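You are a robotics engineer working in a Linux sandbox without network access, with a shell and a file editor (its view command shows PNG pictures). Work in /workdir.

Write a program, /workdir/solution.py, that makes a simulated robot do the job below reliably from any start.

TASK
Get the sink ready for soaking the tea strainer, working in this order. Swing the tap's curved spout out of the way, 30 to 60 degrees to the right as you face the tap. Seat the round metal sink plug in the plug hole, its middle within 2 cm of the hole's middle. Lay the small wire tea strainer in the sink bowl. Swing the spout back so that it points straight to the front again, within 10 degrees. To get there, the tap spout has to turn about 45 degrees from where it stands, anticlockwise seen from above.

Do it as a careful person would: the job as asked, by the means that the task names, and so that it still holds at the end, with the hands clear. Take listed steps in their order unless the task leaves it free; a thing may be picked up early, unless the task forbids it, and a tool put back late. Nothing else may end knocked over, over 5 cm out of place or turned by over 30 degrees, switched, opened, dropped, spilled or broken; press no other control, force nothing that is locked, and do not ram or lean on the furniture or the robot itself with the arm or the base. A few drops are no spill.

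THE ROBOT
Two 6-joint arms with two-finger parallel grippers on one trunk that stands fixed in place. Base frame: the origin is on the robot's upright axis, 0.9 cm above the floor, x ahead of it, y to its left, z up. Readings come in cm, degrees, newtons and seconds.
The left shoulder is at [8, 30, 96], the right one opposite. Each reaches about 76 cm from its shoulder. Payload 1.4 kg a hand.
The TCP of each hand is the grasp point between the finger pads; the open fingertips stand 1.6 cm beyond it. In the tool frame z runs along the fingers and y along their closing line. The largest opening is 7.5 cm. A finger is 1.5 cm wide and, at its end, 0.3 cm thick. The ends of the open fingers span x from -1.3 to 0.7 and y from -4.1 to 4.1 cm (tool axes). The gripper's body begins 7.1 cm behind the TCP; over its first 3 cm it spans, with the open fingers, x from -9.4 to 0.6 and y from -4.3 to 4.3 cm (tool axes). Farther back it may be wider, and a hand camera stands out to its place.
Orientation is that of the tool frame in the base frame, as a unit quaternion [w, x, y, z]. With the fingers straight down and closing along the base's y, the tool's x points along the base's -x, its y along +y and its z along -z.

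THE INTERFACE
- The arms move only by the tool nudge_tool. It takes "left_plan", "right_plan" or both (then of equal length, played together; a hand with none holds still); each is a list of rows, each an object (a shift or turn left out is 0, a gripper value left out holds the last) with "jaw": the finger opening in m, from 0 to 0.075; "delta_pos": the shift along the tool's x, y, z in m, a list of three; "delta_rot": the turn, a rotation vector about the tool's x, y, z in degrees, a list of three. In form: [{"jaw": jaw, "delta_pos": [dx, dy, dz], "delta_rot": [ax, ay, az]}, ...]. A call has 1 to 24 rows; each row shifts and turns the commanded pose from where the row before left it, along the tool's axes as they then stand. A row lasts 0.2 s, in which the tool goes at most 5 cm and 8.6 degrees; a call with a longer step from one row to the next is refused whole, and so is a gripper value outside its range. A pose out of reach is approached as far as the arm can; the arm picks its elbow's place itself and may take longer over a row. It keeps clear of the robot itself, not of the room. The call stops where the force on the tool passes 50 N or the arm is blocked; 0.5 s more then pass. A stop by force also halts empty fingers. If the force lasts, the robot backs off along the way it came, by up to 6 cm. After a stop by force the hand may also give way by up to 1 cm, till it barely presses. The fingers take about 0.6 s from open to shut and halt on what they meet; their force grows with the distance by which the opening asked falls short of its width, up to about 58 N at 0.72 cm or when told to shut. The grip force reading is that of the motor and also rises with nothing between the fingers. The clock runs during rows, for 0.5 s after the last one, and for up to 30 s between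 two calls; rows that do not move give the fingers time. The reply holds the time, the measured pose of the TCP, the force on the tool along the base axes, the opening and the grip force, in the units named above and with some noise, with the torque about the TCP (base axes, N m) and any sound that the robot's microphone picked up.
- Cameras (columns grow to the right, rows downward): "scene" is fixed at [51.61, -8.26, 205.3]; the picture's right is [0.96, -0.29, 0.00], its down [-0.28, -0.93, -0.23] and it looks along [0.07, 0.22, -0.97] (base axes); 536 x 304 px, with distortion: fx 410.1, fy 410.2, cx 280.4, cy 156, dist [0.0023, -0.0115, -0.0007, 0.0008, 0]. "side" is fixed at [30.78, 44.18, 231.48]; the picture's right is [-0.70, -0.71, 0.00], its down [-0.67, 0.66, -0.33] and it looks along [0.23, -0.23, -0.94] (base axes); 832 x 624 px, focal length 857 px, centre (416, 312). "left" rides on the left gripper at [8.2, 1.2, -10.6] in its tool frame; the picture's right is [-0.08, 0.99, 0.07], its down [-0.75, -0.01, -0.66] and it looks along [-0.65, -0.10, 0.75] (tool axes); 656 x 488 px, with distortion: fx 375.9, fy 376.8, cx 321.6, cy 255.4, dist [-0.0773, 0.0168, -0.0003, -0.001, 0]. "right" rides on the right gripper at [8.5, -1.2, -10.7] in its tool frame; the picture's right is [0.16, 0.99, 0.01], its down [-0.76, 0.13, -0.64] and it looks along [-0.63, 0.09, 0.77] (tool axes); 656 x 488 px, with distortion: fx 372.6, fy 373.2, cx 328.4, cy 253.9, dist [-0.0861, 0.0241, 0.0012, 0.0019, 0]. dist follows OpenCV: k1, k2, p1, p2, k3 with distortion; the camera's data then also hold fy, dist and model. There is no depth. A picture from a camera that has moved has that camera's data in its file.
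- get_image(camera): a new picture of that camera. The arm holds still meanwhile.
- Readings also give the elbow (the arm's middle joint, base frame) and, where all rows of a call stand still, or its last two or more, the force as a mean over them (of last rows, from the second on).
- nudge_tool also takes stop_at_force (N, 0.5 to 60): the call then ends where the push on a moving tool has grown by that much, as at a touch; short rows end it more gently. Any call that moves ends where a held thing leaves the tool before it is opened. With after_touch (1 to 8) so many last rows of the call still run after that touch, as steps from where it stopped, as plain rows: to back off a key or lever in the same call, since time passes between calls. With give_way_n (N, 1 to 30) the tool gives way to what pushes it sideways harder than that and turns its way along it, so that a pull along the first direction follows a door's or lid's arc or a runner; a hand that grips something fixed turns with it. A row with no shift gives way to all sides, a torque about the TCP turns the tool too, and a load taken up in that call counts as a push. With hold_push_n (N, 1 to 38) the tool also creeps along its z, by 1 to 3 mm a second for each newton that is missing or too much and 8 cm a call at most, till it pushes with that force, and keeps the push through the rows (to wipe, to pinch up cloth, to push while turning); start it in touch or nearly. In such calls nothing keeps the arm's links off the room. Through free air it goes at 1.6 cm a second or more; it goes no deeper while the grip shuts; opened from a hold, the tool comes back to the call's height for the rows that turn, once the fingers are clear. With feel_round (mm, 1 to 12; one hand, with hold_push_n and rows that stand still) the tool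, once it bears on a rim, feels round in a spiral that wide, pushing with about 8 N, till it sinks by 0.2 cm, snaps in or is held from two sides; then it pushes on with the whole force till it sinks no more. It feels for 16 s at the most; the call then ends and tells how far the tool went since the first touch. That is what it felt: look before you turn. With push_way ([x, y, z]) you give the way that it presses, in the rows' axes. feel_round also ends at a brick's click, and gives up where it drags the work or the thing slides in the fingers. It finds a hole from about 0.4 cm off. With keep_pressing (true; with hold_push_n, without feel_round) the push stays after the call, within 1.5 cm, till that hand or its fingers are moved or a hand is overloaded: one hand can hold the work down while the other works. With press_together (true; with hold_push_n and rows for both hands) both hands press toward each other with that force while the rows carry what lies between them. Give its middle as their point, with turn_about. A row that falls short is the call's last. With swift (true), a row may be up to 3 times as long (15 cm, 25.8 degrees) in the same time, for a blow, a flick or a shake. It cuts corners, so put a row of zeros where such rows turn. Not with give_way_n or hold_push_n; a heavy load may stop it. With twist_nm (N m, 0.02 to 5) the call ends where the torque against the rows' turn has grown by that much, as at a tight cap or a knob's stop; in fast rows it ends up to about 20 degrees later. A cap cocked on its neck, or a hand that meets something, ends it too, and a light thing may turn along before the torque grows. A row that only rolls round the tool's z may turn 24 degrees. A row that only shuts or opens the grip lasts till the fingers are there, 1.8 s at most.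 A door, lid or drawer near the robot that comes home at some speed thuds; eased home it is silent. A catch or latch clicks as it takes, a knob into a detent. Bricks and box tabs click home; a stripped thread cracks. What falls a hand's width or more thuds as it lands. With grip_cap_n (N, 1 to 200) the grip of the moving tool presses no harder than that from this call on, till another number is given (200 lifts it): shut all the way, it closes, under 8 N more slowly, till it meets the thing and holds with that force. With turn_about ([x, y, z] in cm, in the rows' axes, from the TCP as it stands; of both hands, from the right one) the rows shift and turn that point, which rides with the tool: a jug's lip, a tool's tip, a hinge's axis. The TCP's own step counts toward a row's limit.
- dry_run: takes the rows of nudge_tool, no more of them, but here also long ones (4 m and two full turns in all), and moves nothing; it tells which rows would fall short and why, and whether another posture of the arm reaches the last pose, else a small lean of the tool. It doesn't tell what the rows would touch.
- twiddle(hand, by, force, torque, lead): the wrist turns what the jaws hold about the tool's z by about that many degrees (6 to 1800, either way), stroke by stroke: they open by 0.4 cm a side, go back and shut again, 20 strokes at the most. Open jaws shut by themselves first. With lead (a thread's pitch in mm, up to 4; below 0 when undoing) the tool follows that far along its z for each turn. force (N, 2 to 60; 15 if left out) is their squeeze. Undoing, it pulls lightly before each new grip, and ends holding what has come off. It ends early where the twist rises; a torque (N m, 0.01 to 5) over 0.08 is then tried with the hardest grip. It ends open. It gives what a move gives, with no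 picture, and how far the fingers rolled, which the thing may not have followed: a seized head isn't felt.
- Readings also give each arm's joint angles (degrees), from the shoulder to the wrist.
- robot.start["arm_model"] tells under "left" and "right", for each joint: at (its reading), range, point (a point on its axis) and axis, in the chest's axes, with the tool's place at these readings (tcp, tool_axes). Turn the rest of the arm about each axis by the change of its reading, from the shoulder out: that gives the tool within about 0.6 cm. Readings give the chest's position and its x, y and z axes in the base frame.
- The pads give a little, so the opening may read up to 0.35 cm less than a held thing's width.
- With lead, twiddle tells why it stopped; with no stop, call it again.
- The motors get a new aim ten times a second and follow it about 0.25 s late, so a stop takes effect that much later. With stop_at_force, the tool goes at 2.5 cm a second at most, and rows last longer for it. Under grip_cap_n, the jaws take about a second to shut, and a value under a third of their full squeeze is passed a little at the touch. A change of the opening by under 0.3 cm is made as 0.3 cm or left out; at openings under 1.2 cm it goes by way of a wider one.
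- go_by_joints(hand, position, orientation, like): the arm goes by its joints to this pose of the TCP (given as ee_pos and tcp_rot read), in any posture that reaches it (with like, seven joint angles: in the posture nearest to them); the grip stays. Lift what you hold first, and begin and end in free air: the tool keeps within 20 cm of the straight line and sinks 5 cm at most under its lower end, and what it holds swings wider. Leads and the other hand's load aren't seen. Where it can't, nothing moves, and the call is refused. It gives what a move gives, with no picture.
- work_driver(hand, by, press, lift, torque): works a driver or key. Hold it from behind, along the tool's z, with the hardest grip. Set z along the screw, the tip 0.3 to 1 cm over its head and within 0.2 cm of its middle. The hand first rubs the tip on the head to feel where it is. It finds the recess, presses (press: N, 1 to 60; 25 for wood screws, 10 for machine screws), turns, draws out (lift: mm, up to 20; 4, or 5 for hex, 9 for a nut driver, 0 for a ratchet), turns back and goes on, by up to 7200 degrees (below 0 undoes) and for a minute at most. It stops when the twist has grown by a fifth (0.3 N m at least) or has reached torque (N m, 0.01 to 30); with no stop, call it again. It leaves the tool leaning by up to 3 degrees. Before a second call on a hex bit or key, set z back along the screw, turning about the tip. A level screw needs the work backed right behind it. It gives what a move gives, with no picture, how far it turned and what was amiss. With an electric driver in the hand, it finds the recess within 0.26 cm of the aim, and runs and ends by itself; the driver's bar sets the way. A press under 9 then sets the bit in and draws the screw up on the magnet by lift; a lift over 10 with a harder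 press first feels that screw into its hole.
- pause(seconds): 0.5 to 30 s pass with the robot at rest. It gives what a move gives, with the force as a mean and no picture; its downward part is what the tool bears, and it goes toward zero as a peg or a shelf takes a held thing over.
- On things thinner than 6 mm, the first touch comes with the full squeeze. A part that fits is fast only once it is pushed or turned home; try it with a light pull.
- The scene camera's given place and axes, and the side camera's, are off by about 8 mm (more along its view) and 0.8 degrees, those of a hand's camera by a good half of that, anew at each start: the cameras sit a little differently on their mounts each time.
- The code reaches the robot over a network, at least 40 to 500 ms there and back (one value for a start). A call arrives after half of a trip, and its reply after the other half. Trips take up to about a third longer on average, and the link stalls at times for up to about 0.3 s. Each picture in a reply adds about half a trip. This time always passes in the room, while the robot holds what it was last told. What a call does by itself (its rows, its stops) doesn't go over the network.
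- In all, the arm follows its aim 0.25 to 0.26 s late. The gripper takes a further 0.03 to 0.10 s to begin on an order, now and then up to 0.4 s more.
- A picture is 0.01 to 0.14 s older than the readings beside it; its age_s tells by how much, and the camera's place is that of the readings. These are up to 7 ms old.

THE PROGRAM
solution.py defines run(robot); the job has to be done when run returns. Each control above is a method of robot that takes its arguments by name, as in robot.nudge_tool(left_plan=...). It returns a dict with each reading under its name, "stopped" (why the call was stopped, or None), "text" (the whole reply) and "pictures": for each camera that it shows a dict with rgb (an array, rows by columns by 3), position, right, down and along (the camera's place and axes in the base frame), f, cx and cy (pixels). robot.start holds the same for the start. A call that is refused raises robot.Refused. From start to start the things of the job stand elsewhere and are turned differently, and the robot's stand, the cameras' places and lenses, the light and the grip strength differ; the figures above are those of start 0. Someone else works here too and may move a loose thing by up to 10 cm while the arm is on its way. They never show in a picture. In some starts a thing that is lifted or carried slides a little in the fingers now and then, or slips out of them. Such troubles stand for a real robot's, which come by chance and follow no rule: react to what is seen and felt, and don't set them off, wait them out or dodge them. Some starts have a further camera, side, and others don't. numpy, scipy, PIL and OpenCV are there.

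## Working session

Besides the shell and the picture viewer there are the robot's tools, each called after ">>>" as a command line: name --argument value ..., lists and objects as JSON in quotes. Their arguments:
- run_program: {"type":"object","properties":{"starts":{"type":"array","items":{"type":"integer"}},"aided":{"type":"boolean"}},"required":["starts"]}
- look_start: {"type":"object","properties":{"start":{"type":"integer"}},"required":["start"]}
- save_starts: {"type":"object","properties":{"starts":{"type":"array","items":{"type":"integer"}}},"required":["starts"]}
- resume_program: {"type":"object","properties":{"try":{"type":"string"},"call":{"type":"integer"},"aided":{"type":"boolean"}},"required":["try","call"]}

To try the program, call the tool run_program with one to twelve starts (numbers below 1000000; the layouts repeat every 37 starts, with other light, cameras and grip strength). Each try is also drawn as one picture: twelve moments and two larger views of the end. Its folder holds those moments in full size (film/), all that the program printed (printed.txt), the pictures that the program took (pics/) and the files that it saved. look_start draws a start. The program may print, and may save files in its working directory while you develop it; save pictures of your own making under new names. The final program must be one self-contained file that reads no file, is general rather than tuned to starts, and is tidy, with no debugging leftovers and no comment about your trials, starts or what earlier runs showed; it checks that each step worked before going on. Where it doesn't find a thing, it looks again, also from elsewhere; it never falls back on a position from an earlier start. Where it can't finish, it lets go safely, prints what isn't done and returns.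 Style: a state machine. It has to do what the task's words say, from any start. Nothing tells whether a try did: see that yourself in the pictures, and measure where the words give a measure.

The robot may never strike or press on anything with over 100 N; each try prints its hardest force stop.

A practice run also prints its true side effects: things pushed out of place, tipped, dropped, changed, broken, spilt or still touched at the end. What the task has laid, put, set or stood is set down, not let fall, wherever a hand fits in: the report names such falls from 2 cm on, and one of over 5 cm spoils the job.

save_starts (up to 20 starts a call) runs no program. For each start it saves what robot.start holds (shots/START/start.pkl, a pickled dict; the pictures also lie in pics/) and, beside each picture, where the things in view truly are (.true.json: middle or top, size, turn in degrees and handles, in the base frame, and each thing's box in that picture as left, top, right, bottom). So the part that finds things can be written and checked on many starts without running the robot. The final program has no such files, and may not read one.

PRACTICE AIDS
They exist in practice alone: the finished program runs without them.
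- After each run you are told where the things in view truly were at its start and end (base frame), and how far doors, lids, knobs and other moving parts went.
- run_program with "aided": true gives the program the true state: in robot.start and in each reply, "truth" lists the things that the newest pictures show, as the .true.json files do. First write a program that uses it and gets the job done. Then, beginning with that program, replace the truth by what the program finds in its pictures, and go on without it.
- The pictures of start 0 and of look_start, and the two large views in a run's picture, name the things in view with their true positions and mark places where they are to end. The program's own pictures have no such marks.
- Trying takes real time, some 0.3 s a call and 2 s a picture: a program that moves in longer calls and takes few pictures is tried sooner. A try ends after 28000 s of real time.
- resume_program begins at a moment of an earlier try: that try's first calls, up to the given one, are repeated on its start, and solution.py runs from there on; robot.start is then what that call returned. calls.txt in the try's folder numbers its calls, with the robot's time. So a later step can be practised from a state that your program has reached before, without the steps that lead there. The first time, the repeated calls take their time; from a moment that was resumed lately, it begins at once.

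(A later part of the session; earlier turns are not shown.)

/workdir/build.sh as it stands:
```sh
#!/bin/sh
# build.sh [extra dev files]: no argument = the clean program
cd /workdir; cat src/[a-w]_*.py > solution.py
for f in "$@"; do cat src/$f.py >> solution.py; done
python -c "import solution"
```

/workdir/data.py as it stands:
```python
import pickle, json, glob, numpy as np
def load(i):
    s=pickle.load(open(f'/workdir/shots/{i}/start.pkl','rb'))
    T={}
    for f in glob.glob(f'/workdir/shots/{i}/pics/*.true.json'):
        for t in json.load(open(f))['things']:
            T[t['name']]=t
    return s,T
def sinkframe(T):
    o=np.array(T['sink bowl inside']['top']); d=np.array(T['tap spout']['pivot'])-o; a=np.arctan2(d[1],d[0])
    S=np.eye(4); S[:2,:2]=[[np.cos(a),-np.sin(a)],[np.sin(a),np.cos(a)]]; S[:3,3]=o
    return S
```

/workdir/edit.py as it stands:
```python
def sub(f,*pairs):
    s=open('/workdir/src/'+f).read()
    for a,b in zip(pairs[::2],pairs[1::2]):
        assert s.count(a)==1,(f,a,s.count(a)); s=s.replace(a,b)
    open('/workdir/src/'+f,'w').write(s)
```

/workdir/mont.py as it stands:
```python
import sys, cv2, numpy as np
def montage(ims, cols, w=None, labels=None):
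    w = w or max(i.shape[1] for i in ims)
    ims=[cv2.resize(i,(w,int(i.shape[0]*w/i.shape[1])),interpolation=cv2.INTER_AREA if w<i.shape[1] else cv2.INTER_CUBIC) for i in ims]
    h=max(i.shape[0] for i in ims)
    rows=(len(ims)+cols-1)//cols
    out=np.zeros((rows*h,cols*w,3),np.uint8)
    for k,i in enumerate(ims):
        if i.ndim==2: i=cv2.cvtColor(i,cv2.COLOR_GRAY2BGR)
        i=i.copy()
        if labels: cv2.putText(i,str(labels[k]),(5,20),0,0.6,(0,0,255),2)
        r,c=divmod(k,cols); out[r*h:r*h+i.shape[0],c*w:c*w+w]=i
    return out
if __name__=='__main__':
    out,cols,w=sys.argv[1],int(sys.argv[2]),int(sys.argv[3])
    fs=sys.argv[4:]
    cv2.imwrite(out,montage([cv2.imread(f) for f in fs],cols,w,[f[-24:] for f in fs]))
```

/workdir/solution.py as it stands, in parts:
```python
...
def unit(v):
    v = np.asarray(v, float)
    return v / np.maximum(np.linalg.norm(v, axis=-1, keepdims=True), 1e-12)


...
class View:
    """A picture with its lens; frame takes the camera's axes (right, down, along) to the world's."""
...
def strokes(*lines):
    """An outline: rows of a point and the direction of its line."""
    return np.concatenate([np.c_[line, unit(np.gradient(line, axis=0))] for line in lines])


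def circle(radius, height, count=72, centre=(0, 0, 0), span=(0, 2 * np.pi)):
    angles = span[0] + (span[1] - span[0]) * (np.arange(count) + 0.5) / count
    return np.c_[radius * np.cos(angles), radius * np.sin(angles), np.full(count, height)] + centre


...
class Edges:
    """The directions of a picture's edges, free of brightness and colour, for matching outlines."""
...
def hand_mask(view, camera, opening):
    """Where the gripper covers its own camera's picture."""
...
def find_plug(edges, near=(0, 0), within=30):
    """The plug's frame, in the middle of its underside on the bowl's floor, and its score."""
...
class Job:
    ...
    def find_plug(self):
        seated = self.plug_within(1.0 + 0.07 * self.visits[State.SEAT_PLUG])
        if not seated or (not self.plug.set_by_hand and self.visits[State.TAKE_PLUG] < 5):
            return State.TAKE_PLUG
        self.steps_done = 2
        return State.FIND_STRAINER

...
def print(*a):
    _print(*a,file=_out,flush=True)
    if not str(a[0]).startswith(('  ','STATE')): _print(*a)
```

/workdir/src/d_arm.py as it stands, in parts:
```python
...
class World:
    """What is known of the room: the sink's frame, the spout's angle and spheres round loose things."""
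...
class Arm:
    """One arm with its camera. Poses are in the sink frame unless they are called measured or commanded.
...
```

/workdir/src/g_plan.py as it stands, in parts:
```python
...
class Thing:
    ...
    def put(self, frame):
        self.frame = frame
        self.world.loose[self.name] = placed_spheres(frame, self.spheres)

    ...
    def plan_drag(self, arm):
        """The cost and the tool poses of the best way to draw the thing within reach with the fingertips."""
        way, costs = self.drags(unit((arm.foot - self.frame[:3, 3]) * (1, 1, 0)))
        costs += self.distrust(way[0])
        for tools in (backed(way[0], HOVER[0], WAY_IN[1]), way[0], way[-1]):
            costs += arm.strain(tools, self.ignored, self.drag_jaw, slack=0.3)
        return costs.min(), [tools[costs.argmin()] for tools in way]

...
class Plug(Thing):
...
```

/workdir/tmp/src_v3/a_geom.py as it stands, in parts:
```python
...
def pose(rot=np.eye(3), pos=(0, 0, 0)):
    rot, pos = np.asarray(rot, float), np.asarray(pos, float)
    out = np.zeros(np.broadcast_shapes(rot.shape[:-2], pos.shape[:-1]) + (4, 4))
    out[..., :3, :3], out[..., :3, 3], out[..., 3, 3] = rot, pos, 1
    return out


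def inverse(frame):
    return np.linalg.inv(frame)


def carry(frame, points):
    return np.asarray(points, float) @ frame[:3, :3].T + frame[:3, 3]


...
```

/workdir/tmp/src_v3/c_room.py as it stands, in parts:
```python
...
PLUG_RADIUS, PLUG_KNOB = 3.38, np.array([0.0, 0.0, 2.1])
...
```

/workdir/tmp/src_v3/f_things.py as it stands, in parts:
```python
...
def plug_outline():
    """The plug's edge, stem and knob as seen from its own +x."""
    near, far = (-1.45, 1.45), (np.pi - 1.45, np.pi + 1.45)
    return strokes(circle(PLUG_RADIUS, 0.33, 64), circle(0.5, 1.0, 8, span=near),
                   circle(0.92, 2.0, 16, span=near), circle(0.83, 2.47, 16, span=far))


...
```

```bash
cd /workdir && cat t32.py t33.py; cat src/x_dev.py chk.py
```

```text
from dev import *
D=[]
for d in sorted(glob.glob('runs/02[1-7]_*')):
    try: L=pickle.load(open(d+'/log.pkl','rb'))
    except Exception: continue
    for l in L:
        for k,fr,s in l['found']:
            if k=='plug' and s>.4 and l['S'] is not None:
                t=carry(inverse(l['S']),l['T']['plug']['centre']); z=t[2]-1.33; t[2]=0; F=l['true']@l['cam']; eye=F[:3,3]; e=fr[:3,3]-t
                if np.linalg.norm(e)<2: D.append(dict(pic=l['pic'],frame=F,cam=l['cam'],w=l['w'],t=t,z=z,f=fr[:3,3],s=s,ls=l['s'],el=np.degrees(np.arcsin(unit(eye-t)[2])),e=e@unit((t-eye)*(1,1,0))))
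pickle.dump(D,open('tmp/plugs.pkl','wb')); R=np.array([(x['el'],x['e']) for x in D]); print(len(D))
for lo in range(20,90,10):
    m=(R[:,0]>=lo)&(R[:,0]<lo+10)
    if m.any(): print(lo,m.sum(),R[m,1].mean().round(2),R[m,1].std().round(2))
from dev import *
D=pickle.load(open('tmp/plugs.pkl','rb'))
rs=np.arange(-4.2,4.2,.02); zs=np.arange(3.2,-.5,-.02)
G=np.stack(np.meshgrid(rs,zs),-1); acc={}
for x in D:
    eye=x['frame'][:3,3]
    if np.linalg.norm(eye-x['t'])>30 or np.linalg.norm(x['t']-HOLE)<7.5: continue
    v=View(x['pic']); v.frame=x['frame']; e=Edges(v,hand_mask(v,x['cam'],x['w']))
    u=unit((eye-x['t'])*(1,1,0)); sd=np.cross(Z,u); c=x['t']+sd*((x['f']-x['t'])@sd)
    Fm=pose(turn(Z,bearing(u)),c); m=0
    for a in (-.9,-.6,-.3,0,.3,.6,.9):
        o=np.stack([G[...,0]*np.cos(a),G[...,0]*np.sin(a),G[...,1],0*G[...,0]-np.sin(a),0*G[...,0]+np.cos(a),0*G[...,0]],-1).reshape(-1,6)
        m=m+e.response(*e.trace(o,Fm)).reshape(G.shape[:2])/7
    acc.setdefault(int(np.digitize(x['el'],(38,52,66))),[]).append(m)
ims=[]
for k in sorted(acc):
    im=np.uint8(np.clip(np.mean(acc[k],0)*600+60,0,255)); im=cv2.cvtColor(im,cv2.COLOR_GRAY2BGR); print(k,len(acc[k]))
    for r,z in ((3.38,.33),(-3.38,.33),(.5,1),(.92,2),(-.83,2.47)): cv2.circle(im,(int((r+4.2)/.02),int((3.2-z)/.02)),3,(0,0,255),-1)
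    ims.append(im)
cv2.imwrite('tmp/m.png',montage(ims,2))


# ---- dev logging (never in the final program)
import pickle, time as _time, traceback, sys
np.set_printoptions(precision=1,suppress=True,linewidth=200)
_D=dict(T={},S=None,log=[],state='')
def _tr(rep):
    for x in rep.get('truth') or []: _D['T'][x['name']]=x
    T=_D['T']
    if _D['S'] is None and 'sink bowl inside' in T and 'tap spout' in T:
        o=np.array(T['sink bowl inside']['top']); d=np.array(T['tap spout']['pivot'])-o; _D['S']=pose(turn(Z,np.arctan2(d[1],d[0])),o)
class _R:
    def __init__(s,r): s.r=r; s.start=r.start; s.Refused=r.Refused; _tr(r.start)
    def get_image(s,camera):
        rep=s.r.get_image(camera=camera); _tr(rep); _D['pic']=rep['pictures'][camera]; return rep
    def nudge_tool(s,**k):
        rep=s.r.nudge_tool(**k); _tr(rep); _D['n']=_D.get('n',0)+1; return rep
    def __getattr__(s,n): return getattr(s.r,n)
def _wrap(owner,name,after):
    f=owner[name] if isinstance(owner,dict) else getattr(owner,name)
    def g(*a,**k):
        r=None
        try: r=f(*a,**k); return r
        finally: after(r,*a,**k)
    owner.__setitem__(name,g) if isinstance(owner,dict) else setattr(owner,name,g)
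def _desc(t):
    R=t[:3,:3]; return '%s y%.0f p%.0f l%.0f'%(t[:3,3],np.degrees(np.arctan2(-R[0,1],R[1,1])),np.degrees(np.arctan2(-R[2,0],-R[2,2])),np.degrees(np.arcsin(R[2,1])))
def _played(r,a,*x,**k):
    if a.world.sink is None: return
    rep=a.reply; _D.setdefault('moves',[]).append(dict(h=a.side,aims=a.kin.solve(np.array(x[0]))[0],cmd=a.kin.solve(a.commanded)[0][0],q=a.joints,qm=a.kin.solve(a.measured)[0][0],F=a.force,T=rep[a.side+'_torque'],jaw=a.jaw,text=rep['text'])); who=[f.name for f in traceback.extract_stack() if f.name in('travel','settle','glide','set_jaw','release')]
    print('    ',who[0] if who else '',a.side[0],'t%.0f'%rep['time'],_desc(a.tool),'lag',a.commanded[:3,3]-a.measured[:3,3],'F',a.force.round(),'w',a.opening,rep[a.side+'_finger_force'],'cl%.1f'%a.clearance(a.joints[None],('plug','strainer'),4.5)[0],rep['stopped'] or '',*[l for l in rep['text'].split('\n') if not l.startswith(('left','right','time','chest','hardest'))])
def _looked(r,a):
    if r is None: return
    _D['log'].append(dict(h=a.side,tag=_D['state'],pic=_D['pic'],true=a.tool,cam=a.camera,q=a.joints,w=a.opening,T=dict(_D['T']),S=_D['S'],s=r[1],err=a.errors.copy(),sink=a.world.sink,loose=dict(a.world.loose),spout=a.world.spout,found=[]))
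    print('   look',len(_D['log'])-1,'%.2f'%r[1],_desc(a.tool))
def _found(kind,top=False):
    def f(r,*a,**k):
        if r is None or r[0] is None: return
        if not top and any(f.name=='scan' for f in traceback.extract_stack()): return
        T,S=_D['T'],_D['S']; v=r[0]; tr=''
        _D['log'][-1]['found'].append((kind,v,r[1]))
        try:
            if kind=='spout': v=np.degrees(v).round(1); tr=T['tap spout']['now']
            elif kind=='plug': v=v[:3,3]; tr=carry(inverse(S),T['plug']['centre'])-1.35*Z,T['plug']['tilt']
            else:
                v=carry(v,-4.75*X),round(np.degrees(bearing(v[:3,0]))),round(v[2,2]); t=T['tea strainer']
                tr=carry(inverse(S),t['centre'])+.4*Z,round(t['yaw']-np.degrees(bearing(S[:3,0]))),t['tilt']
        except Exception: pass
        print('   FOUND',kind,'%.2f'%r[1],v,'truth',tr)
    return f
_JOBLINE=Job.__init__.__code__.co_firstlineno
_wrap(Arm,'play',_played); _wrap(Arm,'look',_looked)
for _k,_n in (('spout','find_spout'),('plug','find_plug'),('fit','fit_strainer')): _wrap(globals(),_n,_found(_k))
_wrap(globals(),'find_sink',lambda r,*a:print('   sink %.2f'%r[1]+('(%.0f)'%gap(r[0],_D['S'])[0] if _D['S'] is not None else '')))
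_wrap(Thing,'plan_grip',lambda r,t,a,*x,**k:r and print('   plan',a.side,'%.1f'%r[0],*((_desc(t.grips().tools[r[1]]),t.grips().widths[r[1]]) if r[1] is not None else '')))
_wrap(Thing,'plan_drag',lambda r,t,a:r and print('   drag',a.side,'%.1f'%r[0],_desc(r[1][0])))
for _c,_k in ((Plug,'plug'),(Strainer,'str')): _wrap(_c,'scan',lambda r,*a,_k=_k:r and _found(_k,True)(max(r,key=lambda x:x[1])))
def _state(n):
    f=getattr(Job,n)
    def g(s): _D['state']=n; print('STATE',n); return f(s)
    g.__name__=n; setattr(Job,n,g)
for _s in State:
    if hasattr(Job,_s.name.lower()): _state(_s.name.lower())
_run=run
def run(robot):
    try: _run(_R(robot))
    except Exception as e:
        print('  '+traceback.format_exc()); print('CRASH',repr(e))
    finally:
        pickle.dump(_D['log'],open('log.pkl','wb')); pickle.dump(_D.get('moves'),open('moves.pkl','wb'))
_out=open('trace.txt','w'); _print=print
def print(*a):
    _print(*a,file=_out,flush=True)
    if not str(a[0]).startswith(('  ','STATE')): _print(*a)
import sys,glob,re,numpy as np
AB=dict(find_sink='K',swing_away='A',find_plug='p',take_plug='T',seat_plug='S',find_strainer='s',drag_strainer='d',drag_plug='D',take_strainer='t',lay_strainer='L',check_plug='c',swing_back='B')
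num=lambda s:[float(x) for x in re.findall(r'-?\d+\.?\d*',s)]
for d in sorted(glob.glob('/workdir/runs/%s_*'%sys.argv[1])):
    try: L=open(d+'/trace.txt').read().split('\n')
    except Exception: continue
    seq='';look=[];cl=[];F=[];sc={'plug':[],'str':[],'fit':[],'spout':[]};odd=[];sink=[];w=[];top=0
    for l in L:
        t=l.split()
        if not t: continue
        if t[0]=='STATE': seq+=AB.get(t[1],'?'); st=seq[-1]
        elif t[0]=='look': look.append(float(t[2]))
        elif t[0]=='sink': sink.append(t[1])
        elif t[0]=='Setback': seq+='!'
        elif t[0]=='FOUND':
            a,b=l.split('truth'); a,b=num(a),num(b); e=''
            if b: e=abs(a[1]-b[0]) if t[1]=='spout' else np.hypot(a[1]-b[0],a[2]-b[1]); e='(%.1f)'%e if e>(2 if t[1]=='spout' else .7) else ''
            sc[t[1]].append('%d'%round(100*a[0])+e)
        elif ' lag ' in l:
            cl.append((float(re.search(r' cl(\S+)',l)[1]),st,t[0])); F.append((round(np.linalg.norm(num(re.search(r' F (\[.*?\])',l)[1]))),st,t[0]))
            rest=re.search(r' cl\S+ *(.*)',l)[1]
            if rest.strip(): odd.append(st+':'+t[0]+':'+rest[:70])
            if t[0]=='set_jaw': w.append(re.search(r' w (\S+)',l)[1])
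    print(d.split('start')[-1],seq,'sink',*sink,'look>=%.2f'%min(look),'cl',*min(cl),'F',*max(F),'w',*w)
    print('    ',*['%s %s;'%(k,' '.join(v)) for k,v in sc.items()],*odd[:4])
```

```bash
cd /workdir && cat dev.py | head -20; cat > t34.py <<'EOF'
from dev import *
import solution as S_
from multiprocessing import Pool
D=pickle.load(open('tmp/plugs.pkl','rb'))
near, far = (-1.45, 1.45), (np.pi - 1.45, np.pi + 1.45)
V={'old':lambda:strokes(circle(3.38,.33,64),circle(.5,1.,8,span=near),circle(.92,2.,16,span=near),circle(.83,2.47,16,span=far)),
   'stem':lambda:strokes(circle(3.38,.33,64),circle(.5,.76,8,span=near),circle(.92,2.,16,span=near),circle(.83,2.47,16,span=far)),
   'both':lambda:strokes(circle(3.38,.33,64),circle(.5,.76,8,span=near),circle(.9,1.9,16,span=near),circle(.8,2.55,16,span=far)),
   'edge':lambda:strokes(circle(3.38,.2,32,span=(-np.pi/2,np.pi/2)),circle(3.38,.4,32,span=(np.pi/2,1.5*np.pi)),circle(.5,.76,8,span=near),circle(.9,1.9,16,span=near),circle(.8,2.55,16,span=far))}
def one(i):
    x=D[i]; v=View(x['pic']); v.frame=x['frame']; e=Edges(v,hand_mask(v,x['cam'],x['w'])); eye=x['frame'][:3,3]; u=unit((x['t']-eye)*(1,1,0)); out=[]
    for k,f in V.items():
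        S_.plug_outline=f
        fr,s=S_.find_plug(e,x['t'],2); d=fr[:3,3]-x['t']; out.append((d@u,np.linalg.norm(d),s))
    return out
if __name__=='__main__':
    R=np.array(Pool(2).map(one,range(len(D)))); el=np.array([x['el'] for x in D])
    for lo,hi in ((20,32),(32,40),(40,50),(50,65),(65,91)):
        m=(el>=lo)&(el<hi); print(lo,m.sum(),*['| %s %.2f+-%.2f s %.2f min %.2f'%(k,R[m,j,0].mean(),R[m,j,0].std(),R[m,j,2].mean(),R[m,j,2].min()) for j,k in enumerate(V)])
    for i in np.where(el<32)[0]: print(i,'%.0f'%el[i],D[i]['t'].round(0),R[i,:,0].round(2),R[i,:,2].round(2))
EOF
./build.sh; export OMP_NUM_THREADS=1 OPENBLAS_NUM_THREADS=1; time python t34.py
```

```text
import sys,glob,pickle,time
exec(''.join(open(f).read() for f in sorted(glob.glob('/workdir/src/[a-w]_*.py'))))
from data import load,sinkframe
from mont import montage
np.set_printoptions(precision=2,suppress=True,linewidth=200)
def toolof(s,h):
    return pose(Rotation.from_quat(s[h+'_tcp_rot'],scalar_first=True).as_matrix(),s[h+'_ee_pos'])
def draw(v,sets,k=1,box=None,gamma=1):
    im=v.rgb[:,:,::-1]; im=(255*(im/255.)**gamma).astype(np.uint8)
    x0,y0=0,0
    if box is not None:
        x0,y0,x1,y1=[int(b) for b in box]
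        im=cv2.warpAffine(im,np.float32([[1,0,-x0],[0,1,-y0]]),(x1-x0,y1-y0))
    im=cv2.resize(im,None,fx=k,fy=k,interpolation=cv2.INTER_CUBIC)
    for pts,col in sets:
        for u in v.project(np.asarray(pts)[:,:3]):
            cv2.circle(im,tuple(np.round(((u-[x0,y0]+.5)*k-.5)*4).astype(int).tolist()),3,col,-1,16,2)
    return im
def runlog(name):
    return pickle.load(open(sorted(glob.glob('/workdir/runs/*'+name+'*'))[-1]+'/log.pkl','rb'))
20 27 | old -0.22+-0.29 s 0.62 min 0.44 | stem -0.01+-0.13 s 0.67 min 0.50 | both -0.02+-0.12 s 0.69 min 0.44 | edge -0.20+-0.23 s 0.64 min 0.51
32 19 | old -0.02+-0.27 s 0.65 min 0.49 | stem 0.05+-0.13 s 0.71 min 0.58 | both 0.04+-0.13 s 0.69 min 0.53 | edge -0.07+-0.20 s 0.63 min 0.50
40 42 | old 0.08+-0.27 s 0.69 min 0.49 | stem 0.10+-0.23 s 0.70 min 0.50 | both 0.07+-0.24 s 0.70 min 0.53 | edge 0.00+-0.21 s 0.69 min 0.46
50 87 | old 0.02+-0.19 s 0.69 min 0.51 | stem 0.01+-0.19 s 0.70 min 0.51 | both 0.02+-0.17 s 0.70 min 0.52 | edge 0.01+-0.15 s 0.70 min 0.50
65 72 | old 0.09+-0.11 s 0.72 min 0.48 | stem 0.08+-0.11 s 0.72 min 0.50 | both 0.08+-0.11 s 0.72 min 0.50 | edge 0.08+-0.11 s 0.71 min 0.48
23 30 [ 4. 18.  0.] [-0.09  0.37  0.37  0.47] [0.54 0.63 0.71 0.53]
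56 26 [ 2. 18.  0.] [ 0.03  0.01 -0.02 -0.33] [0.59 0.73 0.7  0.69]
66 29 [7. 0. 0.] [0.05 0.05 0.04 0.01] [0.68 0.79 0.75 0.65]
73 27 [ 2. 18.  0.] [-0.47  0.04 -0.04 -0.26] [0.56 0.7  0.71 0.61]
75 28 [ 0. 18.  0.] [-0.57  0.02 -0.04 -0.22] [0.61 0.65 0.65 0.55]
85 31 [9. 7. 0.] [0.13 0.13 0.1  0.06] [0.44 0.56 0.63 0.59]
118 32 [  7. -12.   0.] [-0.09 -0.08 -0.1  -0.32] [0.75 0.85 0.86 0.75]
141 27 [ 2. 18.  0.] [-0.01 -0.04 -0.09 -0.28] [0.57 0.73 0.75 0.64]
143 27 [ 2. 18.  0.] [-0.47 -0.03 -0.1  -0.33] [0.73 0.71 0.77 0.75]
145 25 [ 1. 18.  0.] [-0.02 -0.02 -0.    0.12] [0.65 0.79 0.8  0.65]
147 27 [ 1. 18.  0.] [-0.47 -0.04 -0.1  -0.35] [0.72 0.68 0.73 0.76]
167 31 [ 2. 18.  0.] [-0.49 -0.14 -0.16 -0.36] [0.69 0.61 0.66 0.65]
169 31 [ 1. 10.  0.] [ 0.01  0.01  0.   -0.29] [0.61 0.74 0.73 0.57]
174 31 [ 2. 18.  0.] [-0.5  -0.09 -0.08 -0.35] [0.57 0.53 0.58 0.59]
181 32 [ 2. 18.  0.] [-0.52 -0.22 -0.09 -0.38] [0.53 0.5  0.44 0.55]
189 31 [ 2. 18.  0.] [-0.54 -0.14 -0.17 -0.38] [0.58 0.54 0.51 0.61]
201 29 [ 2. 18.  0.] [-0.53 -0.11 -0.16 -0.38] [0.65 0.69 0.71 0.71]
203 32 [ 2. 10.  0.] [ 0.13  0.12  0.12 -0.17] [0.6  0.71 0.72 0.51]
208 31 [ 2. 18.  0.] [-0.53 -0.23 -0.09 -0.37] [0.5  0.5  0.47 0.62]
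211 30 [ 2. 18.  0.] [ 0.04  0.01  0.05 -0.36] [0.65 0.76 0.71 0.7 ]
217 31 [ 2. 18.  0.] [0.25 0.24 0.2  0.27] [0.68 0.75 0.71 0.68]
221 29 [ 2. 18.  0.] [-0.45 -0.08 -0.1  -0.31] [0.72 0.65 0.66 0.77]
223 32 [ 2. 10.  0.] [0.19 0.15 0.18 0.2 ] [0.62 0.73 0.75 0.59]
228 30 [ 2. 18.  0.] [-0.52 -0.09 -0.11 -0.35] [0.66 0.69 0.77 0.7 ]
230 31 [-1. 15.  0.] [-0.03 -0.04 -0.05 -0.3 ] [0.8  0.85 0.88 0.62]
235 30 [ 2. 18.  0.] [-0.55 -0.07 -0.1  -0.42] [0.55 0.54 0.61 0.57]
237 31 [ 4. 11.  0.] [ 0.   -0.    0.    0.02] [0.52 0.62 0.72 0.59]
real	2m0.182s
user	3m55.976s
sys	0m1.998s
```

```bash
cd /workdir && python - <<'EOF'
from edit import sub
sub('f_things.py','''circle(0.5, 1.0, 8, span=near),
                   circle(0.92, 2.0, 16, span=near), circle(0.83, 2.47, 16, span=far))''','''circle(0.5, 0.76, 8, span=near),
                   circle(0.91, 1.95, 16, span=near), circle(0.82, 2.5, 16, span=far))''')
EOF
cat > t35.py <<'EOF'
from dev import *
class R: pass
for d in sorted(glob.glob('runs/02[5-7]_*')):
    st=int(d.split('start')[-1])
    if st%37!=3: continue
    L=pickle.load(open(d+'/log.pkl','rb'))
    ls=[l for l in L if l['tag'] in('drag_plug','take_plug')]
    l=ls[0]
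    r=R(); r.start=load(3) if isinstance(load(3),dict) else load(3)[0]
    w=World(); w.sink=l['sink']; w.loose=dict(l['loose']); w.spout=l['spout']
    a=Arm(r,l['h'],w); a.errors=l['err']; a.camera=l['cam']
    p=Plug(w); t=carry(inverse(l['S']),l['T']['plug']['centre']); t[2]=0
    u=unit((t-a.foot)*(1,1,0)); out=[]
    for extra in (-.5,0,.4,.8,1.2):
        p.put(pose(pos=t+extra*u)); c,way=p.plan_drag(a)
        out.append('%.1f(%.2f p%.0f)'%(c,np.linalg.norm(way[0][:3,3]-t-extra*u-PLUG_KNOB),np.degrees(np.arccos(-way[0][2,2]))))
    print(st,l['h'],t,'dist %.1f'%np.linalg.norm((t-a.foot)[:2]),*out)
EOF
export OMP_NUM_THREADS=1 OPENBLAS_NUM_THREADS=1; time python t35.py
```

```text
2001 right [ 1.79 18.06  0.  ] dist 74.4 31.7(1.15 p63) 39.3(1.35 p64) inf(0.70 p50) inf(0.70 p50) inf(0.70 p50)
2001 left [ 1.79 18.06  0.  ] dist 97.3 inf(0.70 p50) inf(0.70 p50) inf(0.70 p50) inf(0.70 p50) inf(0.70 p50)
2038 right [ 1.79 18.06  0.  ] dist 74.5 27.5(0.95 p65) 34.6(1.35 p65) 45.1(1.35 p65) inf(0.70 p50) inf(0.70 p50)
2075 right [ 1.79 18.06  0.  ] dist 74.4 31.0(0.95 p64) 39.4(1.35 p65) inf(0.70 p50) inf(0.70 p50) inf(0.70 p50)
2112 left [ 1.79 18.06  0.  ] dist 97.2 inf(0.70 p50) inf(0.70 p50) inf(0.70 p50) inf(0.70 p50) inf(0.70 p50)
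2149 right [ 1.79 18.06  0.  ] dist 74.4 28.9(1.15 p64) 37.2(1.35 p64) inf(0.70 p50) inf(0.70 p50) inf(0.70 p50)
2112 right [ 1.79 18.06  0.  ] dist 74.5 31.7(0.95 p64) 40.2(1.35 p64) inf(0.70 p50) inf(0.70 p50) inf(0.70 p50)
2186 right [ 1.79 18.06  0.  ] dist 74.5 35.2(1.15 p63) 45.2(1.35 p63) inf(0.70 p50) inf(0.70 p50) inf(0.70 p50)
2223 right [ 1.79 18.06  0.  ] dist 74.5 32.9(1.15 p64) 45.2(1.35 p65) inf(0.70 p50) inf(0.70 p50) inf(0.70 p50)
2260 right [ 1.79 18.06  0.  ] dist 74.5 31.1(0.95 p64) 39.4(1.35 p64) inf(0.70 p50) inf(0.70 p50) inf(0.70 p50)
2297 right [ 1.79 18.06  0.  ] dist 74.5 33.7(1.15 p63) 43.2(1.35 p64) inf(0.70 p50) inf(0.70 p50) inf(0.70 p50)
real	1m33.234s
user	1m27.536s
sys	0m5.607s
```

```bash
cd /workdir && ./build.sh x_dev && echo built
```

```text
built
```

>>> run_program --starts '[2112,2334,2371,2408,2091,2095]' --aided true

```text
start 2112: the program ran to its end; ended at 213 s after 72 calls; force stops 0; side effects: none; picture: runs/028_start2112/film.png
truly, at the start (base frame, cm): tap spout middle [75.1, -56.3, 117.6], turned to 0.0 degrees (shut 0.0, open 60.0); plug middle [79.6, -33.9, 74.7], turned 170.0 degrees; kitchen sink plug hole top [66.7, -46.6, 73.4], turned -139.0 degrees; tea strainer middle [32.2, -72.9, 92.7], turned -98.0 degrees; sink bowl inside top [64.8, -44.4, 73.4], turned -139.0 degrees; sponge middle [16.8, -68.8, 92.0]; dish brush middle [10.2, -81.0, 92.4], turned -55.0 degrees; washing-up liquid bottle middle [35.2, -88.0, 100.3], turned 172.0 degrees; bottle cap middle [35.2, -88.0, 109.7], turned 172.0 degrees
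truly, at the end (base frame, cm): tap spout middle [72.4, -61.6, 117.6], turned to 45.4 degrees (shut 0.0, open 60.0); plug middle [80.0, -33.8, 74.7], turned 168.0 degrees; kitchen sink plug hole top [66.7, -46.6, 73.4], turned -139.0 degrees; tea strainer middle [32.2, -72.9, 92.7], turned -98.0 degrees; sink bowl inside top [64.8, -44.4, 73.4], turned -139.0 degrees
truly, parts that move: tap spout turns from 0 (shut) to 60 (open) degrees: 0 at the start, -0.1 to 45.4 on the way, 45.4 at the end; tap lever turns from 0 (shut) to 40 (open) degrees: 0 at the start, 0 to 0 on the way, 0 at the end; left sink unit sink cupboard door turns from 0 (shut) to 94 (open) degrees: 0 at the start, 0 to 0 on the way, 0 at the end
Setback in drag_plug: the right arm was stopped: stopped in row 5 (right hand): the held thing left the tool; the commanded pose is now the measured one
Setback in drag_plug: no arm reaches the plug
Setback in drag_plug: no arm reaches the plug
Setback in drag_plug: no arm reaches the plug
Setback in drag_plug: no arm reaches the plug
Setback in drag_plug: no arm reaches the plug
Setback in drag_plug: no arm reaches the plug
Setback in drag_plug: no arm reaches the plug
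Setback in drag_plug: no arm reaches the plug
Setback in drag_plug: no arm reaches the plug
Not done: seating the plug; laying the strainer in the bowl; swinging the spout back.

start 2334: the program ran to its end; ended at 216 s after 89 calls; force stops 0; side effects: none; picture: runs/028_start2334/film.png
truly, at the start (base frame, cm): tap spout middle [75.1, -56.3, 117.6], turned to 0.0 degrees (shut 0.0, open 60.0); plug middle [79.6, -33.9, 74.7], turned 170.0 degrees; kitchen sink plug hole top [66.7, -46.6, 73.4], turned -139.0 degrees; tea strainer middle [32.2, -72.9, 92.7], turned -98.0 degrees; sink bowl inside top [64.8, -44.4, 73.4], turned -139.0 degrees; sponge middle [16.8, -68.8, 92.0]; washing-up liquid bottle middle [35.2, -88.0, 100.3], turned 172.0 degrees; bottle cap middle [35.2, -88.0, 109.7], turned 172.0 degrees
truly, at the end (base frame, cm): tap spout middle [75.0, -56.3, 117.6], turned to 1.0 degrees (shut 0.0, open 60.0); plug middle [66.4, -46.4, 74.8], turned 135.0 degrees; kitchen sink plug hole top [66.7, -46.6, 73.4], turned -139.0 degrees; tea strainer middle [58.3, -55.0, 75.8], turned -49.0 degrees; sink bowl inside top [64.8, -44.4, 73.4], turned -139.0 degrees
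truly, parts that move: tap spout turns from 0 (shut) to 60 (open) degrees: 0 at the start, -0.5 to 44.9 on the way, 1 at the end; tap lever turns from 0 (shut) to 40 (open) degrees: 0 at the start, 0 to 0 on the way, 0 at the end; left sink unit sink cupboard door turns from 0 (shut) to 94 (open) degrees: 0 at the start, 0 to 0 on the way, 0 at the end; right sink unit sink cupboard door turns from 0 (shut) to 94 (open) degrees: 0 at the start, 0 to 0 on the way, 0 at the end
Done.

start 2371: the program ran to its end; ended at 257 s after 91 calls; force stops 0; side effects: none; picture: runs/028_start2371/film.png
truly, at the start (base frame, cm): tap spout middle [75.1, -56.3, 117.6], turned to 0.0 degrees (shut 0.0, open 60.0); plug middle [79.6, -33.9, 74.7], turned 170.0 degrees; kitchen sink plug hole top [66.7, -46.6, 73.4], turned -139.0 degrees; tea strainer middle [32.2, -72.9, 92.7], turned -98.0 degrees; sink bowl inside top [64.8, -44.4, 73.4], turned -139.0 degrees; sponge middle [16.8, -68.8, 92.0]; dish brush middle [10.2, -81.0, 92.4], turned -55.0 degrees; washing-up liquid bottle middle [35.2, -88.0, 100.3], turned 172.0 degrees; bottle cap middle [35.2, -88.0, 109.7], turned 172.0 degrees
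truly, at the end (base frame, cm): tap spout middle [74.9, -56.4, 117.6], turned to 1.3 degrees (shut 0.0, open 60.0); plug middle [66.3, -46.5, 74.7], turned 137.0 degrees; kitchen sink plug hole top [66.7, -46.6, 73.4], turned -139.0 degrees; tea strainer middle [63.8, -35.2, 75.8], turned 21.0 degrees; sink bowl inside top [64.8, -44.4, 73.4], turned -139.0 degrees
truly, parts that move: tap spout turns from 0 (shut) to 60 (open) degrees: 0 at the start, -0.5 to 44.8 on the way, 1.3 at the end; tap lever turns from 0 (shut) to 40 (open) degrees: 0 at the start, 0 to 0 on the way, 0 at the end; left sink unit sink cupboard door turns from 0 (shut) to 94 (open) degrees: 0 at the start, 0 to 0 on the way, 0 at the end
Done.

start 2408: the program ran to its end; ended at 246 s after 106 calls; force stops 0; side effects: none; picture: runs/028_start2408/film.png
truly, at the start (base frame, cm): tap spout middle [75.1, -56.3, 117.6], turned to 0.0 degrees (shut 0.0, open 60.0); plug middle [79.6, -33.9, 74.7], turned 170.0 degrees; kitchen sink plug hole top [66.7, -46.6, 73.4], turned -139.0 degrees; tea strainer middle [32.2, -72.9, 92.7], turned -98.0 degrees; sink bowl inside top [64.8, -44.4, 73.4], turned -139.0 degrees; sponge middle [16.8, -68.8, 92.0]; dish brush middle [10.2, -81.0, 92.4], turned -55.0 degrees; washing-up liquid bottle middle [35.2, -88.0, 100.3], turned 172.0 degrees; bottle cap middle [35.2, -88.0, 109.7], turned 172.0 degrees
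truly, at the end (base frame, cm): tap spout middle [74.9, -56.4, 117.6], turned to 1.5 degrees (shut 0.0, open 60.0); plug middle [66.5, -46.2, 74.9], turned -168.0 degrees; kitchen sink plug hole top [66.7, -46.6, 73.4], turned -139.0 degrees; tea strainer middle [58.6, -55.0, 75.8], turned -49.0 degrees; sink bowl inside top [64.8, -44.4, 73.4], turned -139.0 degrees
truly, parts that move: tap spout turns from 0 (shut) to 60 (open) degrees: 0 at the start, -0.3 to 45.3 on the way, 1.5 at the end; tap lever turns from 0 (shut) to 40 (open) degrees: 0 at the start, 0 to 0 on the way, 0 at the end; left sink unit sink cupboard door turns from 0 (shut) to 94 (open) degrees: 0 at the start, 0 to 0 on the way, 0 at the end; top sink unit drawer slides from 0 (shut) to 475 (open) mm: 0 at the start, 0 to 0 on the way, 0 at the end; right sink unit sink cupboard door turns from 0 (shut) to 94 (open) degrees: 0 at the start, 0 to 0 on the way, 0 at the end
Setback in seat_plug: the right arm was stopped: stopped in row 16 (right hand): the held thing left the tool; the commanded pose is now the measured one
Done.

start 2091: the program ran to its end; ended at 329 s after 135 calls; force stops 0; side effects: none; picture: runs/028_start2091/film.png
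truly, at the start (base frame, cm): tap spout middle [58.4, 72.8, 118.8], turned to 0.0 degrees (shut 0.0, open 60.0); plug middle [40.7, 63.3, 75.9], turned -155.0 degrees; kitchen sink plug hole top [48.5, 64.8, 74.6], turned -51.0 degrees; tea strainer middle [72.0, 31.8, 93.9], turned -53.0 degrees; sink bowl inside top [46.2, 62.9, 74.6], turned -51.0 degrees
truly, at the end (base frame, cm): tap spout middle [58.5, 72.7, 118.8], turned to 1.4 degrees (shut 0.0, open 60.0); plug middle [48.8, 64.6, 75.9], turned 61.0 degrees; kitchen sink plug hole top [48.5, 64.8, 74.6], turned -51.0 degrees; tea strainer middle [54.3, 56.8, 77.1], turned -60.0 degrees; sink bowl inside top [46.2, 62.9, 74.6], turned -51.0 degrees
truly, parts that move: tap spout turns from 0 (shut) to 60 (open) degrees: 0 at the start, 0 to 45.6 on the way, 1.4 at the end; tap lever turns from 0 (shut) to 40 (open) degrees: 0 at the start, 0 to 0 on the way, 0 at the end; left sink unit sink cupboard door turns from 0 (shut) to 94 (open) degrees: 0 at the start, 0 to 0 on the way, 0 at the end; top sink unit drawer slides from 0 (shut) to 475 (open) mm: 0 at the start, 0 to 0 on the way, 0 at the end; right sink unit sink cupboard door turns from 0 (shut) to 94 (open) degrees: 0 at the start, 0 to 0 on the way, 0 at the end
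Setback in take_strainer: the strainer does not show where it was
Setback in find_strainer: the strainer is not to be seen
Setback in take_strainer: the fingers missed the strainer
Setback in take_strainer: the fingers missed the strainer
Done.

start 2095: the program ran to its end; ended at 197 s after 78 calls; force stops 0; side effects: none; picture: runs/028_start2095/film.png
truly, at the start (base frame, cm): tap spout middle [58.1, 73.2, 118.8], turned to 0.0 degrees (shut 0.0, open 60.0); plug middle [45.3, 65.6, 75.9], turned -93.0 degrees; kitchen sink plug hole top [48.2, 65.3, 74.5], turned -51.0 degrees; tea strainer middle [73.3, 35.4, 93.9], turned -8.0 degrees; sink bowl inside top [45.8, 63.4, 74.5], turned -51.0 degrees
truly, at the end (base frame, cm): tap spout middle [58.2, 73.1, 118.8], turned to 1.3 degrees (shut 0.0, open 60.0); plug middle [48.1, 65.2, 75.9], turned -141.0 degrees; kitchen sink plug hole top [48.2, 65.3, 74.5], turned -51.0 degrees; tea strainer middle [41.1, 55.6, 76.9], turned -52.0 degrees; sink bowl inside top [45.8, 63.4, 74.5], turned -51.0 degrees
truly, parts that move: tap spout turns from 0 (shut) to 60 (open) degrees: 0 at the start, 0 to 46.1 on the way, 1.3 at the end; tap lever turns from 0 (shut) to 40 (open) degrees: 0 at the start, 0 to 0 on the way, 0 at the end; top sink unit drawer slides from 0 (shut) to 475 (open) mm: 0 at the start, 0 to 0 on the way, 0 at the end; right sink unit sink cupboard door turns from 0 (shut) to 94 (open) degrees: 0 at the start, 0 to 0 on the way, 0 at the end
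Done.
```

```bash
cd /workdir; python chk.py 028; grep -n -A14 "STATE drag_plug" runs/028_start2112/trace.txt | head -40 | cut -c1-200; echo; sed -n '/STATE find_strainer/,$p' runs/028_start2091/trace.txt | grep -v "^     \(travel\|settle\)" | cut -c1-170 | head -80
```

```text
2091 KAApTSpstdst!s!st!st!stLscBB sink 0.87(1) 1.20(1) look>=0.00 cl 0.9 d glide F 14 t travel w 2.2 1.99 0.0 0.0 1.99 0.51 2.22
     plug 67 75 86 60 67; str 66 64 60 33(28.7) 33(1.9) 36(29.7) 36(24.2) 27(38.5) 22(27.9) 27(25.6) 37(29.6) 51 41 58 67 58; fit 55 14 20 62 37; spout 31 58 35 44;
2095 KAApTSpstLscBB sink 1.15(2) 1.01(2) look>=0.51 cl 0.6 t set_jaw F 11 S settle w 2.21 2.0 1.73 2.21
     plug 88 76 55 70 63 64; str 68 85 71; fit 66; spout 31(3.0) 64 52 27;
2112 KAApTD!pTD!pTD!pTD!pTD!pTD!pTD!pTD!pTD!pTD! sink 0.98(2) 1.18(0) look>=0.65 cl 0.3 D settle F 11 p travel w 2.23 1.77
     plug 60 80 44 74 51 76 64 76 69 74 76 87 78; str ; fit ; spout 57 54; D:glide:stopped in row 5 (right hand): the held thing left the tool; the comma
2334 KAApTDpTSpstLscBB sink 0.92(2) 1.25(1) look>=0.42 cl 0.3 D set_jaw F 12 t settle w 2.24 2.13 2.07 1.73 2.22
     plug 67 74 75 65 64 66 68; str 54 90 84; fit 58; spout 39 46 33 49; D:glide:the right forearm leant on something, up to 14 N
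2371 KAApTDpTSpstLscBB sink 1.18(2) 0.83(2) look>=0.37 cl 0.2 D settle F 15 A settle w 2.2 1.9 2.05 1.75 2.17
     plug 69 81 66 74 68 65 53; str 67 81 61; fit 59; spout 33 44 22 36; D:glide:the right forearm leant on something, up to 13 N
2408 KAApTDpTS!SpTSpstLscBB sink 1.03(1) 1.15(1) look>=0.47 cl 0.3 D set_jaw F 17 S settle w 2.18 2.07 2.07 1.91 1.72 2.18
     plug 74 73 67 64 81 78 60 65 66; str 55 74 66; fit 56; spout 49 32 35 47; D:glide:the right forearm leant on something, up to 16 N S:travel:stopped in row 16 (right hand): the held thing left the tool; the comm
32:STATE drag_plug
33-   drag left inf [ 1.3 18.4  2.5] y27 p31 l-42
34-   drag right 44.3 [ 1.4 17.1  2.7] y95 p53 l-44
35-   drag right 44.3 [ 1.4 17.1  2.7] y95 p53 l-44
36-     travel r t55 [ 0.5 15.2  9.1] y94 p53 l-44 lag [-0.2 -0.1 -0.9] F [-5.  1.  1.] w 3.6 0.2 cl3.5 
37-   look 5 0.72 [ 0.6 15.1  9. ] y94 p53 l-44
38-   FOUND plug 0.44 [ 1.8 17.9  0. ] truth (array([ 1.8, 18.1, -0.1]), 0)
39-   drag right 39.3 [ 1.4 16.8  2.7] y102 p50 l-47
40-     travel r t60 [ 0.7 14.9  8.9] y102 p50 l-48 lag [-0.2 -0.2 -0.7] F [-2.  0.  1.] w 3.31 0.0 cl3.4 
41-     settle r t62 [ 1.1 15.8  5.4] y102 p50 l-47 lag [-0.1  0.1 -0.6] F [-10.   0.   3.] w 3.31 0.0 cl2.0 
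42-     settle r t63 [ 2.  16.7  3.4] y102 p50 l-48 lag [-0.5  0.5 -1.3] F [-6. -0.  2.] w 3.31 0.1 cl0.5 
43-     settle r t64 [ 1.7 17.1  3.4] y102 p51 l-49 lag [-0.5  0.5 -0.8] F [ 7. -2. -1.] w 3.28 0.0 cl0.5 
44-     settle r t66 [ 1.6 17.1  3.3] y101 p51 l-49 lag [-0.8  0.4 -1.4] F [-4.  1.  3.] w 3.28 0.0 cl0.3 
45-     settle r t67 [ 1.5 16.9  3.4] y102 p50 l-48 lag [-0.8  0.3 -1.9] F [-5.  1.  3.] w 3.31 0.0 cl0.6 
46-     set_jaw r t70 [ 1.8 16.7  3.2] y102 p50 l-48 lag [-0.8  0.6 -1.7] F [ 4. -1.  0.] w 1.77 9.8 cl0.6 
--
58:STATE drag_plug
59-   drag left inf [ 1.5 18.4  2.5] y27 p31 l-42
60-   drag right 49.3 [ 1.6 17.1  2.7] y94 p54 l-44
61-   drag right 49.3 [ 1.6 17.1  2.7] y94 p54 l-44
62-     travel r t86 [ 0.6 15.4  9.4] y94 p54 l-45 lag [-0.2 -0.2 -1.2] F [ 6. -1. -0.] w 3.57 0.1 cl3.3 
63-   look 7 0.69 [ 0.6 15.5  9.5] y94 p55 l-45
64-   FOUND plug 0.51 [ 2.1 18.4  0. ] truth (array([ 2. , 18.4, -0.1]), 0)
65-   drag right inf [ 1.6 18.3  2.5] y64 p31 l-42
66-Setback in drag_plug: no arm reaches the plug
67-STATE find_plug
68-     travel r t91 [ 1.8  7.8 17.5] y84 p29 l-43 lag [-0.   0.1  1.3] F [ 3. -0. -1.] w 7.45 0.1 cl9.3 
69-   look 8 0.73 [ 2.   7.8 17.5] y84 p29 l-43
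70-   FOUND plug 0.76 [ 2.1 18.5  0. ] truth (array([ 2. , 18.4, -0.1]), 0)
71-STATE take_plug
72-   plan left inf
--
74:STATE drag_plug
75-   drag left inf [ 1.6 18.7  2.5] y27 p31 l-42
76-   drag right inf [ 1.5 18.3  2.5] y64 p31 l-42
77-     travel r t99 [-43.9 -19.7  30.5] y67 p12 l0 lag [-0.3 -0.1  0. ] F [3. 0. 3.] w 7.45 0.0 cl14.2 
78-     travel l t104 [-42.8   7.6  40.9] y1 p49 l10 lag [ 0.4 -0.3 -0.3] F [-4.  5. -4.] w 7.51 0.0 cl6.1 
79-   look 9 1.10 [-43.6   9.   38.1] y0 p42 l11
80-   drag left inf [ 1.6 18.7  2.5] y26 p31 l-42
81-Setback in drag_plug: no arm reaches the plug

STATE find_strainer
   look 8 0.83 [ -7.6 -26.6  37.8] y73 p-20 l-31
   FOUND str 0.66 (array([  0.5, -40.4,  19.5]), -93, 1) truth (array([  0.4, -40.4,  19.7]), -92, 0)
   look 9 0.77 [ -3.6 -31.6  31.8] y40 p-1 l-43
   FOUND str 0.64 (array([  0.4, -40.3,  19.6]), -93, 1) truth (array([  0.4, -40.4,  19.7]), -92, 0)
STATE take_strainer
   plan left inf
   plan right inf
STATE drag_strainer
   drag left 4.1 [ -0.9 -43.7  20.1] y-87 p47 l31
   drag right inf [ -0.9 -44.4  20.3] y60 p6 l-29
   drag left 4.1 [ -0.9 -43.7  20.1] y-87 p47 l31
   look 10 0.00 [ -1.7 -41.7  26.4] y-86 p46 l31
   FOUND fit 0.55 (array([  0.3, -40.5,  19.7]), -93, 1) truth (array([  0.4, -40.4,  19.7]), -92, 0)
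   drag left 4.1 [ -1.  -43.9  20.1] y-87 p47 l31
     set_jaw l t115 [ -0.9 -43.8  20.2] y-87 p47 l32 lag [-0.1 -0.4 -1.5] F [-2. -1.  2.] w 0.0 33.5 cl3.3 
     glide l t120 [ -6.4 -39.3  19.7] y-87 p46 l31 lag [-0.  -0.1  1. ] F [ 3. -0. -2.] w 0.0 34.0 cl0.9 
     release l t121 [ -6.4 -39.3  19.7] y-87 p46 l31 lag [-0.  -0.1  1. ] F [ 2. -0. -0.] w 0.0 33.8 cl0.9 
     release l t123 [ -7.2 -38.1  25.2] y-87 p46 l31 lag [-0.   0.1  1.1] F [ 1. -0. -2.] w 0.0 32.9 cl6.1 
STATE find_strainer
   look 11 0.85 [-10.7 -34.   31.5] y-132 p-12 l38
   FOUND str 0.60 (array([ -2.7, -36.1,  20.4]), -138, 1) truth (array([ -3. , -36.1,  20. ]), -128, 54)
STATE take_strainer
   plan left 4.5 [ -6.9 -36.2  20.2] y12 p50 l0 0.5
   plan right inf
   look 12 0.74 [ -7.9 -36.7  26. ] y11 p52 l-1
   FOUND fit 0.14 (array([ -3.1, -36.7,  20.7]), -139, 1) truth (array([ -3. , -36.1,  20. ]), -128, 54)
Setback in take_strainer: the strainer does not show where it was
STATE find_strainer
   look 13 0.83 [ -7.6 -38.   31. ] y12 p29 l-34
   FOUND str 0.33 (array([ 22.4, -49.4,  18. ]), 168, -1) truth (array([ -3. , -36.1,  20. ]), -128, 54)
   look 14 0.78 [-18.9 -35.7  34.5] y-118 p-17 l42
   FOUND str 0.33 (array([ -1.5, -37.2,  17.2]), -133, -1) truth (array([ -3. , -36.1,  20. ]), -128, 54)
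   look 15 0.96 [ -4.6 -30.2  34.7] y-118 p-25 l52
   FOUND str 0.36 (array([ 21.6, -52.7,  17.1]), 140, -1) truth (array([ -3. , -36.1,  20. ]), -128, 54)
   look 16 0.00 [  3.1 -40.   45.7] y-110 p20 l83
   FOUND str 0.36 (array([  0.6, -60. ,  19.9]), 86, 1) truth (array([ -3. , -36.1,  20. ]), -128, 54)
   look 17 0.77 [-0.8  3.9 26.4] y-76 p-14 l23
   FOUND str 0.27 (array([7.4, 1. , 2.7]), -180, 1) truth (array([ -3. , -36.1,  20. ]), -128, 54)
   look 18 0.96 [ -6.5 -14.7  23.2] y-86 p-3 l16
   FOUND str 0.22 (array([ 13.2, -13.4,   0. ]), -79, -1) truth (array([ -3. , -36.1,  20. ]), -128, 54)
   look 19 0.94 [-6.1  0.7 43.4] y-80 p-5 l40
   FOUND str 0.27 (array([-11.5, -11.9,   0.6]), 117, -1) truth (array([ -3. , -36.1,  20. ]), -128, 54)
Setback in find_strainer: the strainer is not to be seen
STATE find_strainer
   look 20 0.69 [ -5.1 -35.8  32.5] y-54 p34 l52
   FOUND str 0.37 (array([ 21.6, -52.6,  17.3]), 142, -1) truth (array([ -3. , -36.1,  20. ]), -128, 54)
   look 21 0.80 [-18.3 -30.9  42.2] y-137 p-32 l41
   FOUND str 0.51 (array([ -2.6, -35.9,  19.7]), -140, 1) truth (array([ -3. , -36.1,  20. ]), -128, 54)
   look 22 0.61 [ -2.4 -34.7  37. ] y-114 p11 l61
   FOUND str 0.41 (array([ -2.7, -36.2,  19.8]), -140, 1) truth (array([ -3. , -36.1,  20. ]), -128, 54)
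STATE take_strainer
   plan left 4.6 [ -6.9 -36.   20.1] y10 p50 l0 0.5
   plan right inf
   look 23 0.77 [ -8.8 -35.9  26.3] y10 p51 l-0
   FOUND fit 0.20 (array([ -2.9, -36.4,  20.3]), -141, 1) truth (array([ -3. , -36.1,  20. ]), -128, 54)
     set_jaw l t213 [ -6.9 -36.   19.9] y10 p50 l-0 lag [-0.   0.   0.6] F [ 4. -1.  0.] w 0.0 5.2 cl2.1 
Setback in take_strainer: the fingers missed the strainer
STATE find_strainer
     release l t215 [ -6.9 -36.   19.9] y10 p50 l-0 lag [-0.   0.   0.6] F [ 0. -1. -1.] w 3.0 0.1 cl2.0 
     release l t217 [ -8.4 -36.4  25.4] y10 p50 l-0 lag [ 0.  -0.  -0.4] F [-12.   3.  -4.] w 3.0 0.0 cl7.3 
   look 24 0.93 [ -1.  -29.7  34. ] y-71 p28 l56
   FOUND str 0.58 (array([ -1.5, -37. ,  19.5]), -139, 1) truth (array([ -1.7, -37.1,  19.7]), -137, 3)
STATE take_strainer
   plan left 4.7 [ -7.  -42.4  21. ] y-39 p45 l0 0.5
   plan right inf
   look 25 0.62 [ -8.  -40.8  27.5] y-38 p45 l1
   FOUND fit 0.62 (array([ -1.6, -37. ,  19.7]), -139, 1) truth (array([ -1.7, -37.1,  19.7]), -137, 3)
     set_jaw l t237 [ -6.8 -42.6  21.2] y-40 p46 l0 lag [-0.4 -0.3 -0.5] F [2. 0. 1.] w 1.99 26.7 cl3.3 
Setback in take_strainer: the fingers missed the strainer
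STATE find_strainer
     release l t239 [ -6.9 -42.4  21. ] y-40 p45 l0 lag [-0.2 -0.4 -0.3] F [-8.  1. -2.] w 2.98 0.0 cl3.2 
     release l t241 [ -8.  -41.6  26.3] y-40 p45 l0 lag [-0.1 -0.3 -0.2] F [-6.  0. -1.] w 2.98 0.0 cl8.5 
   look 26 0.74 [  1.9 -33.8  30.3] y-80 p36 l48
   FOUND str 0.67 (array([ -0.9, -36.8,  19.7]), -141, 1) truth (array([ -1.1, -37.1,  19.7]), -138, 3)
STATE take_strainer
   plan left 4.9 [ -7.4 -40.7  21.3] y-71 p50 l0 0.5
   plan right inf
   look 27 0.00 [ -7.9 -38.8  27.8] y-71 p50 l1
   FOUND fit 0.37 (array([ -1.1, -37.3,  19.6]), -143, 1) truth (array([ -1.1, -37.1,  19.7]), -138, 3)
```

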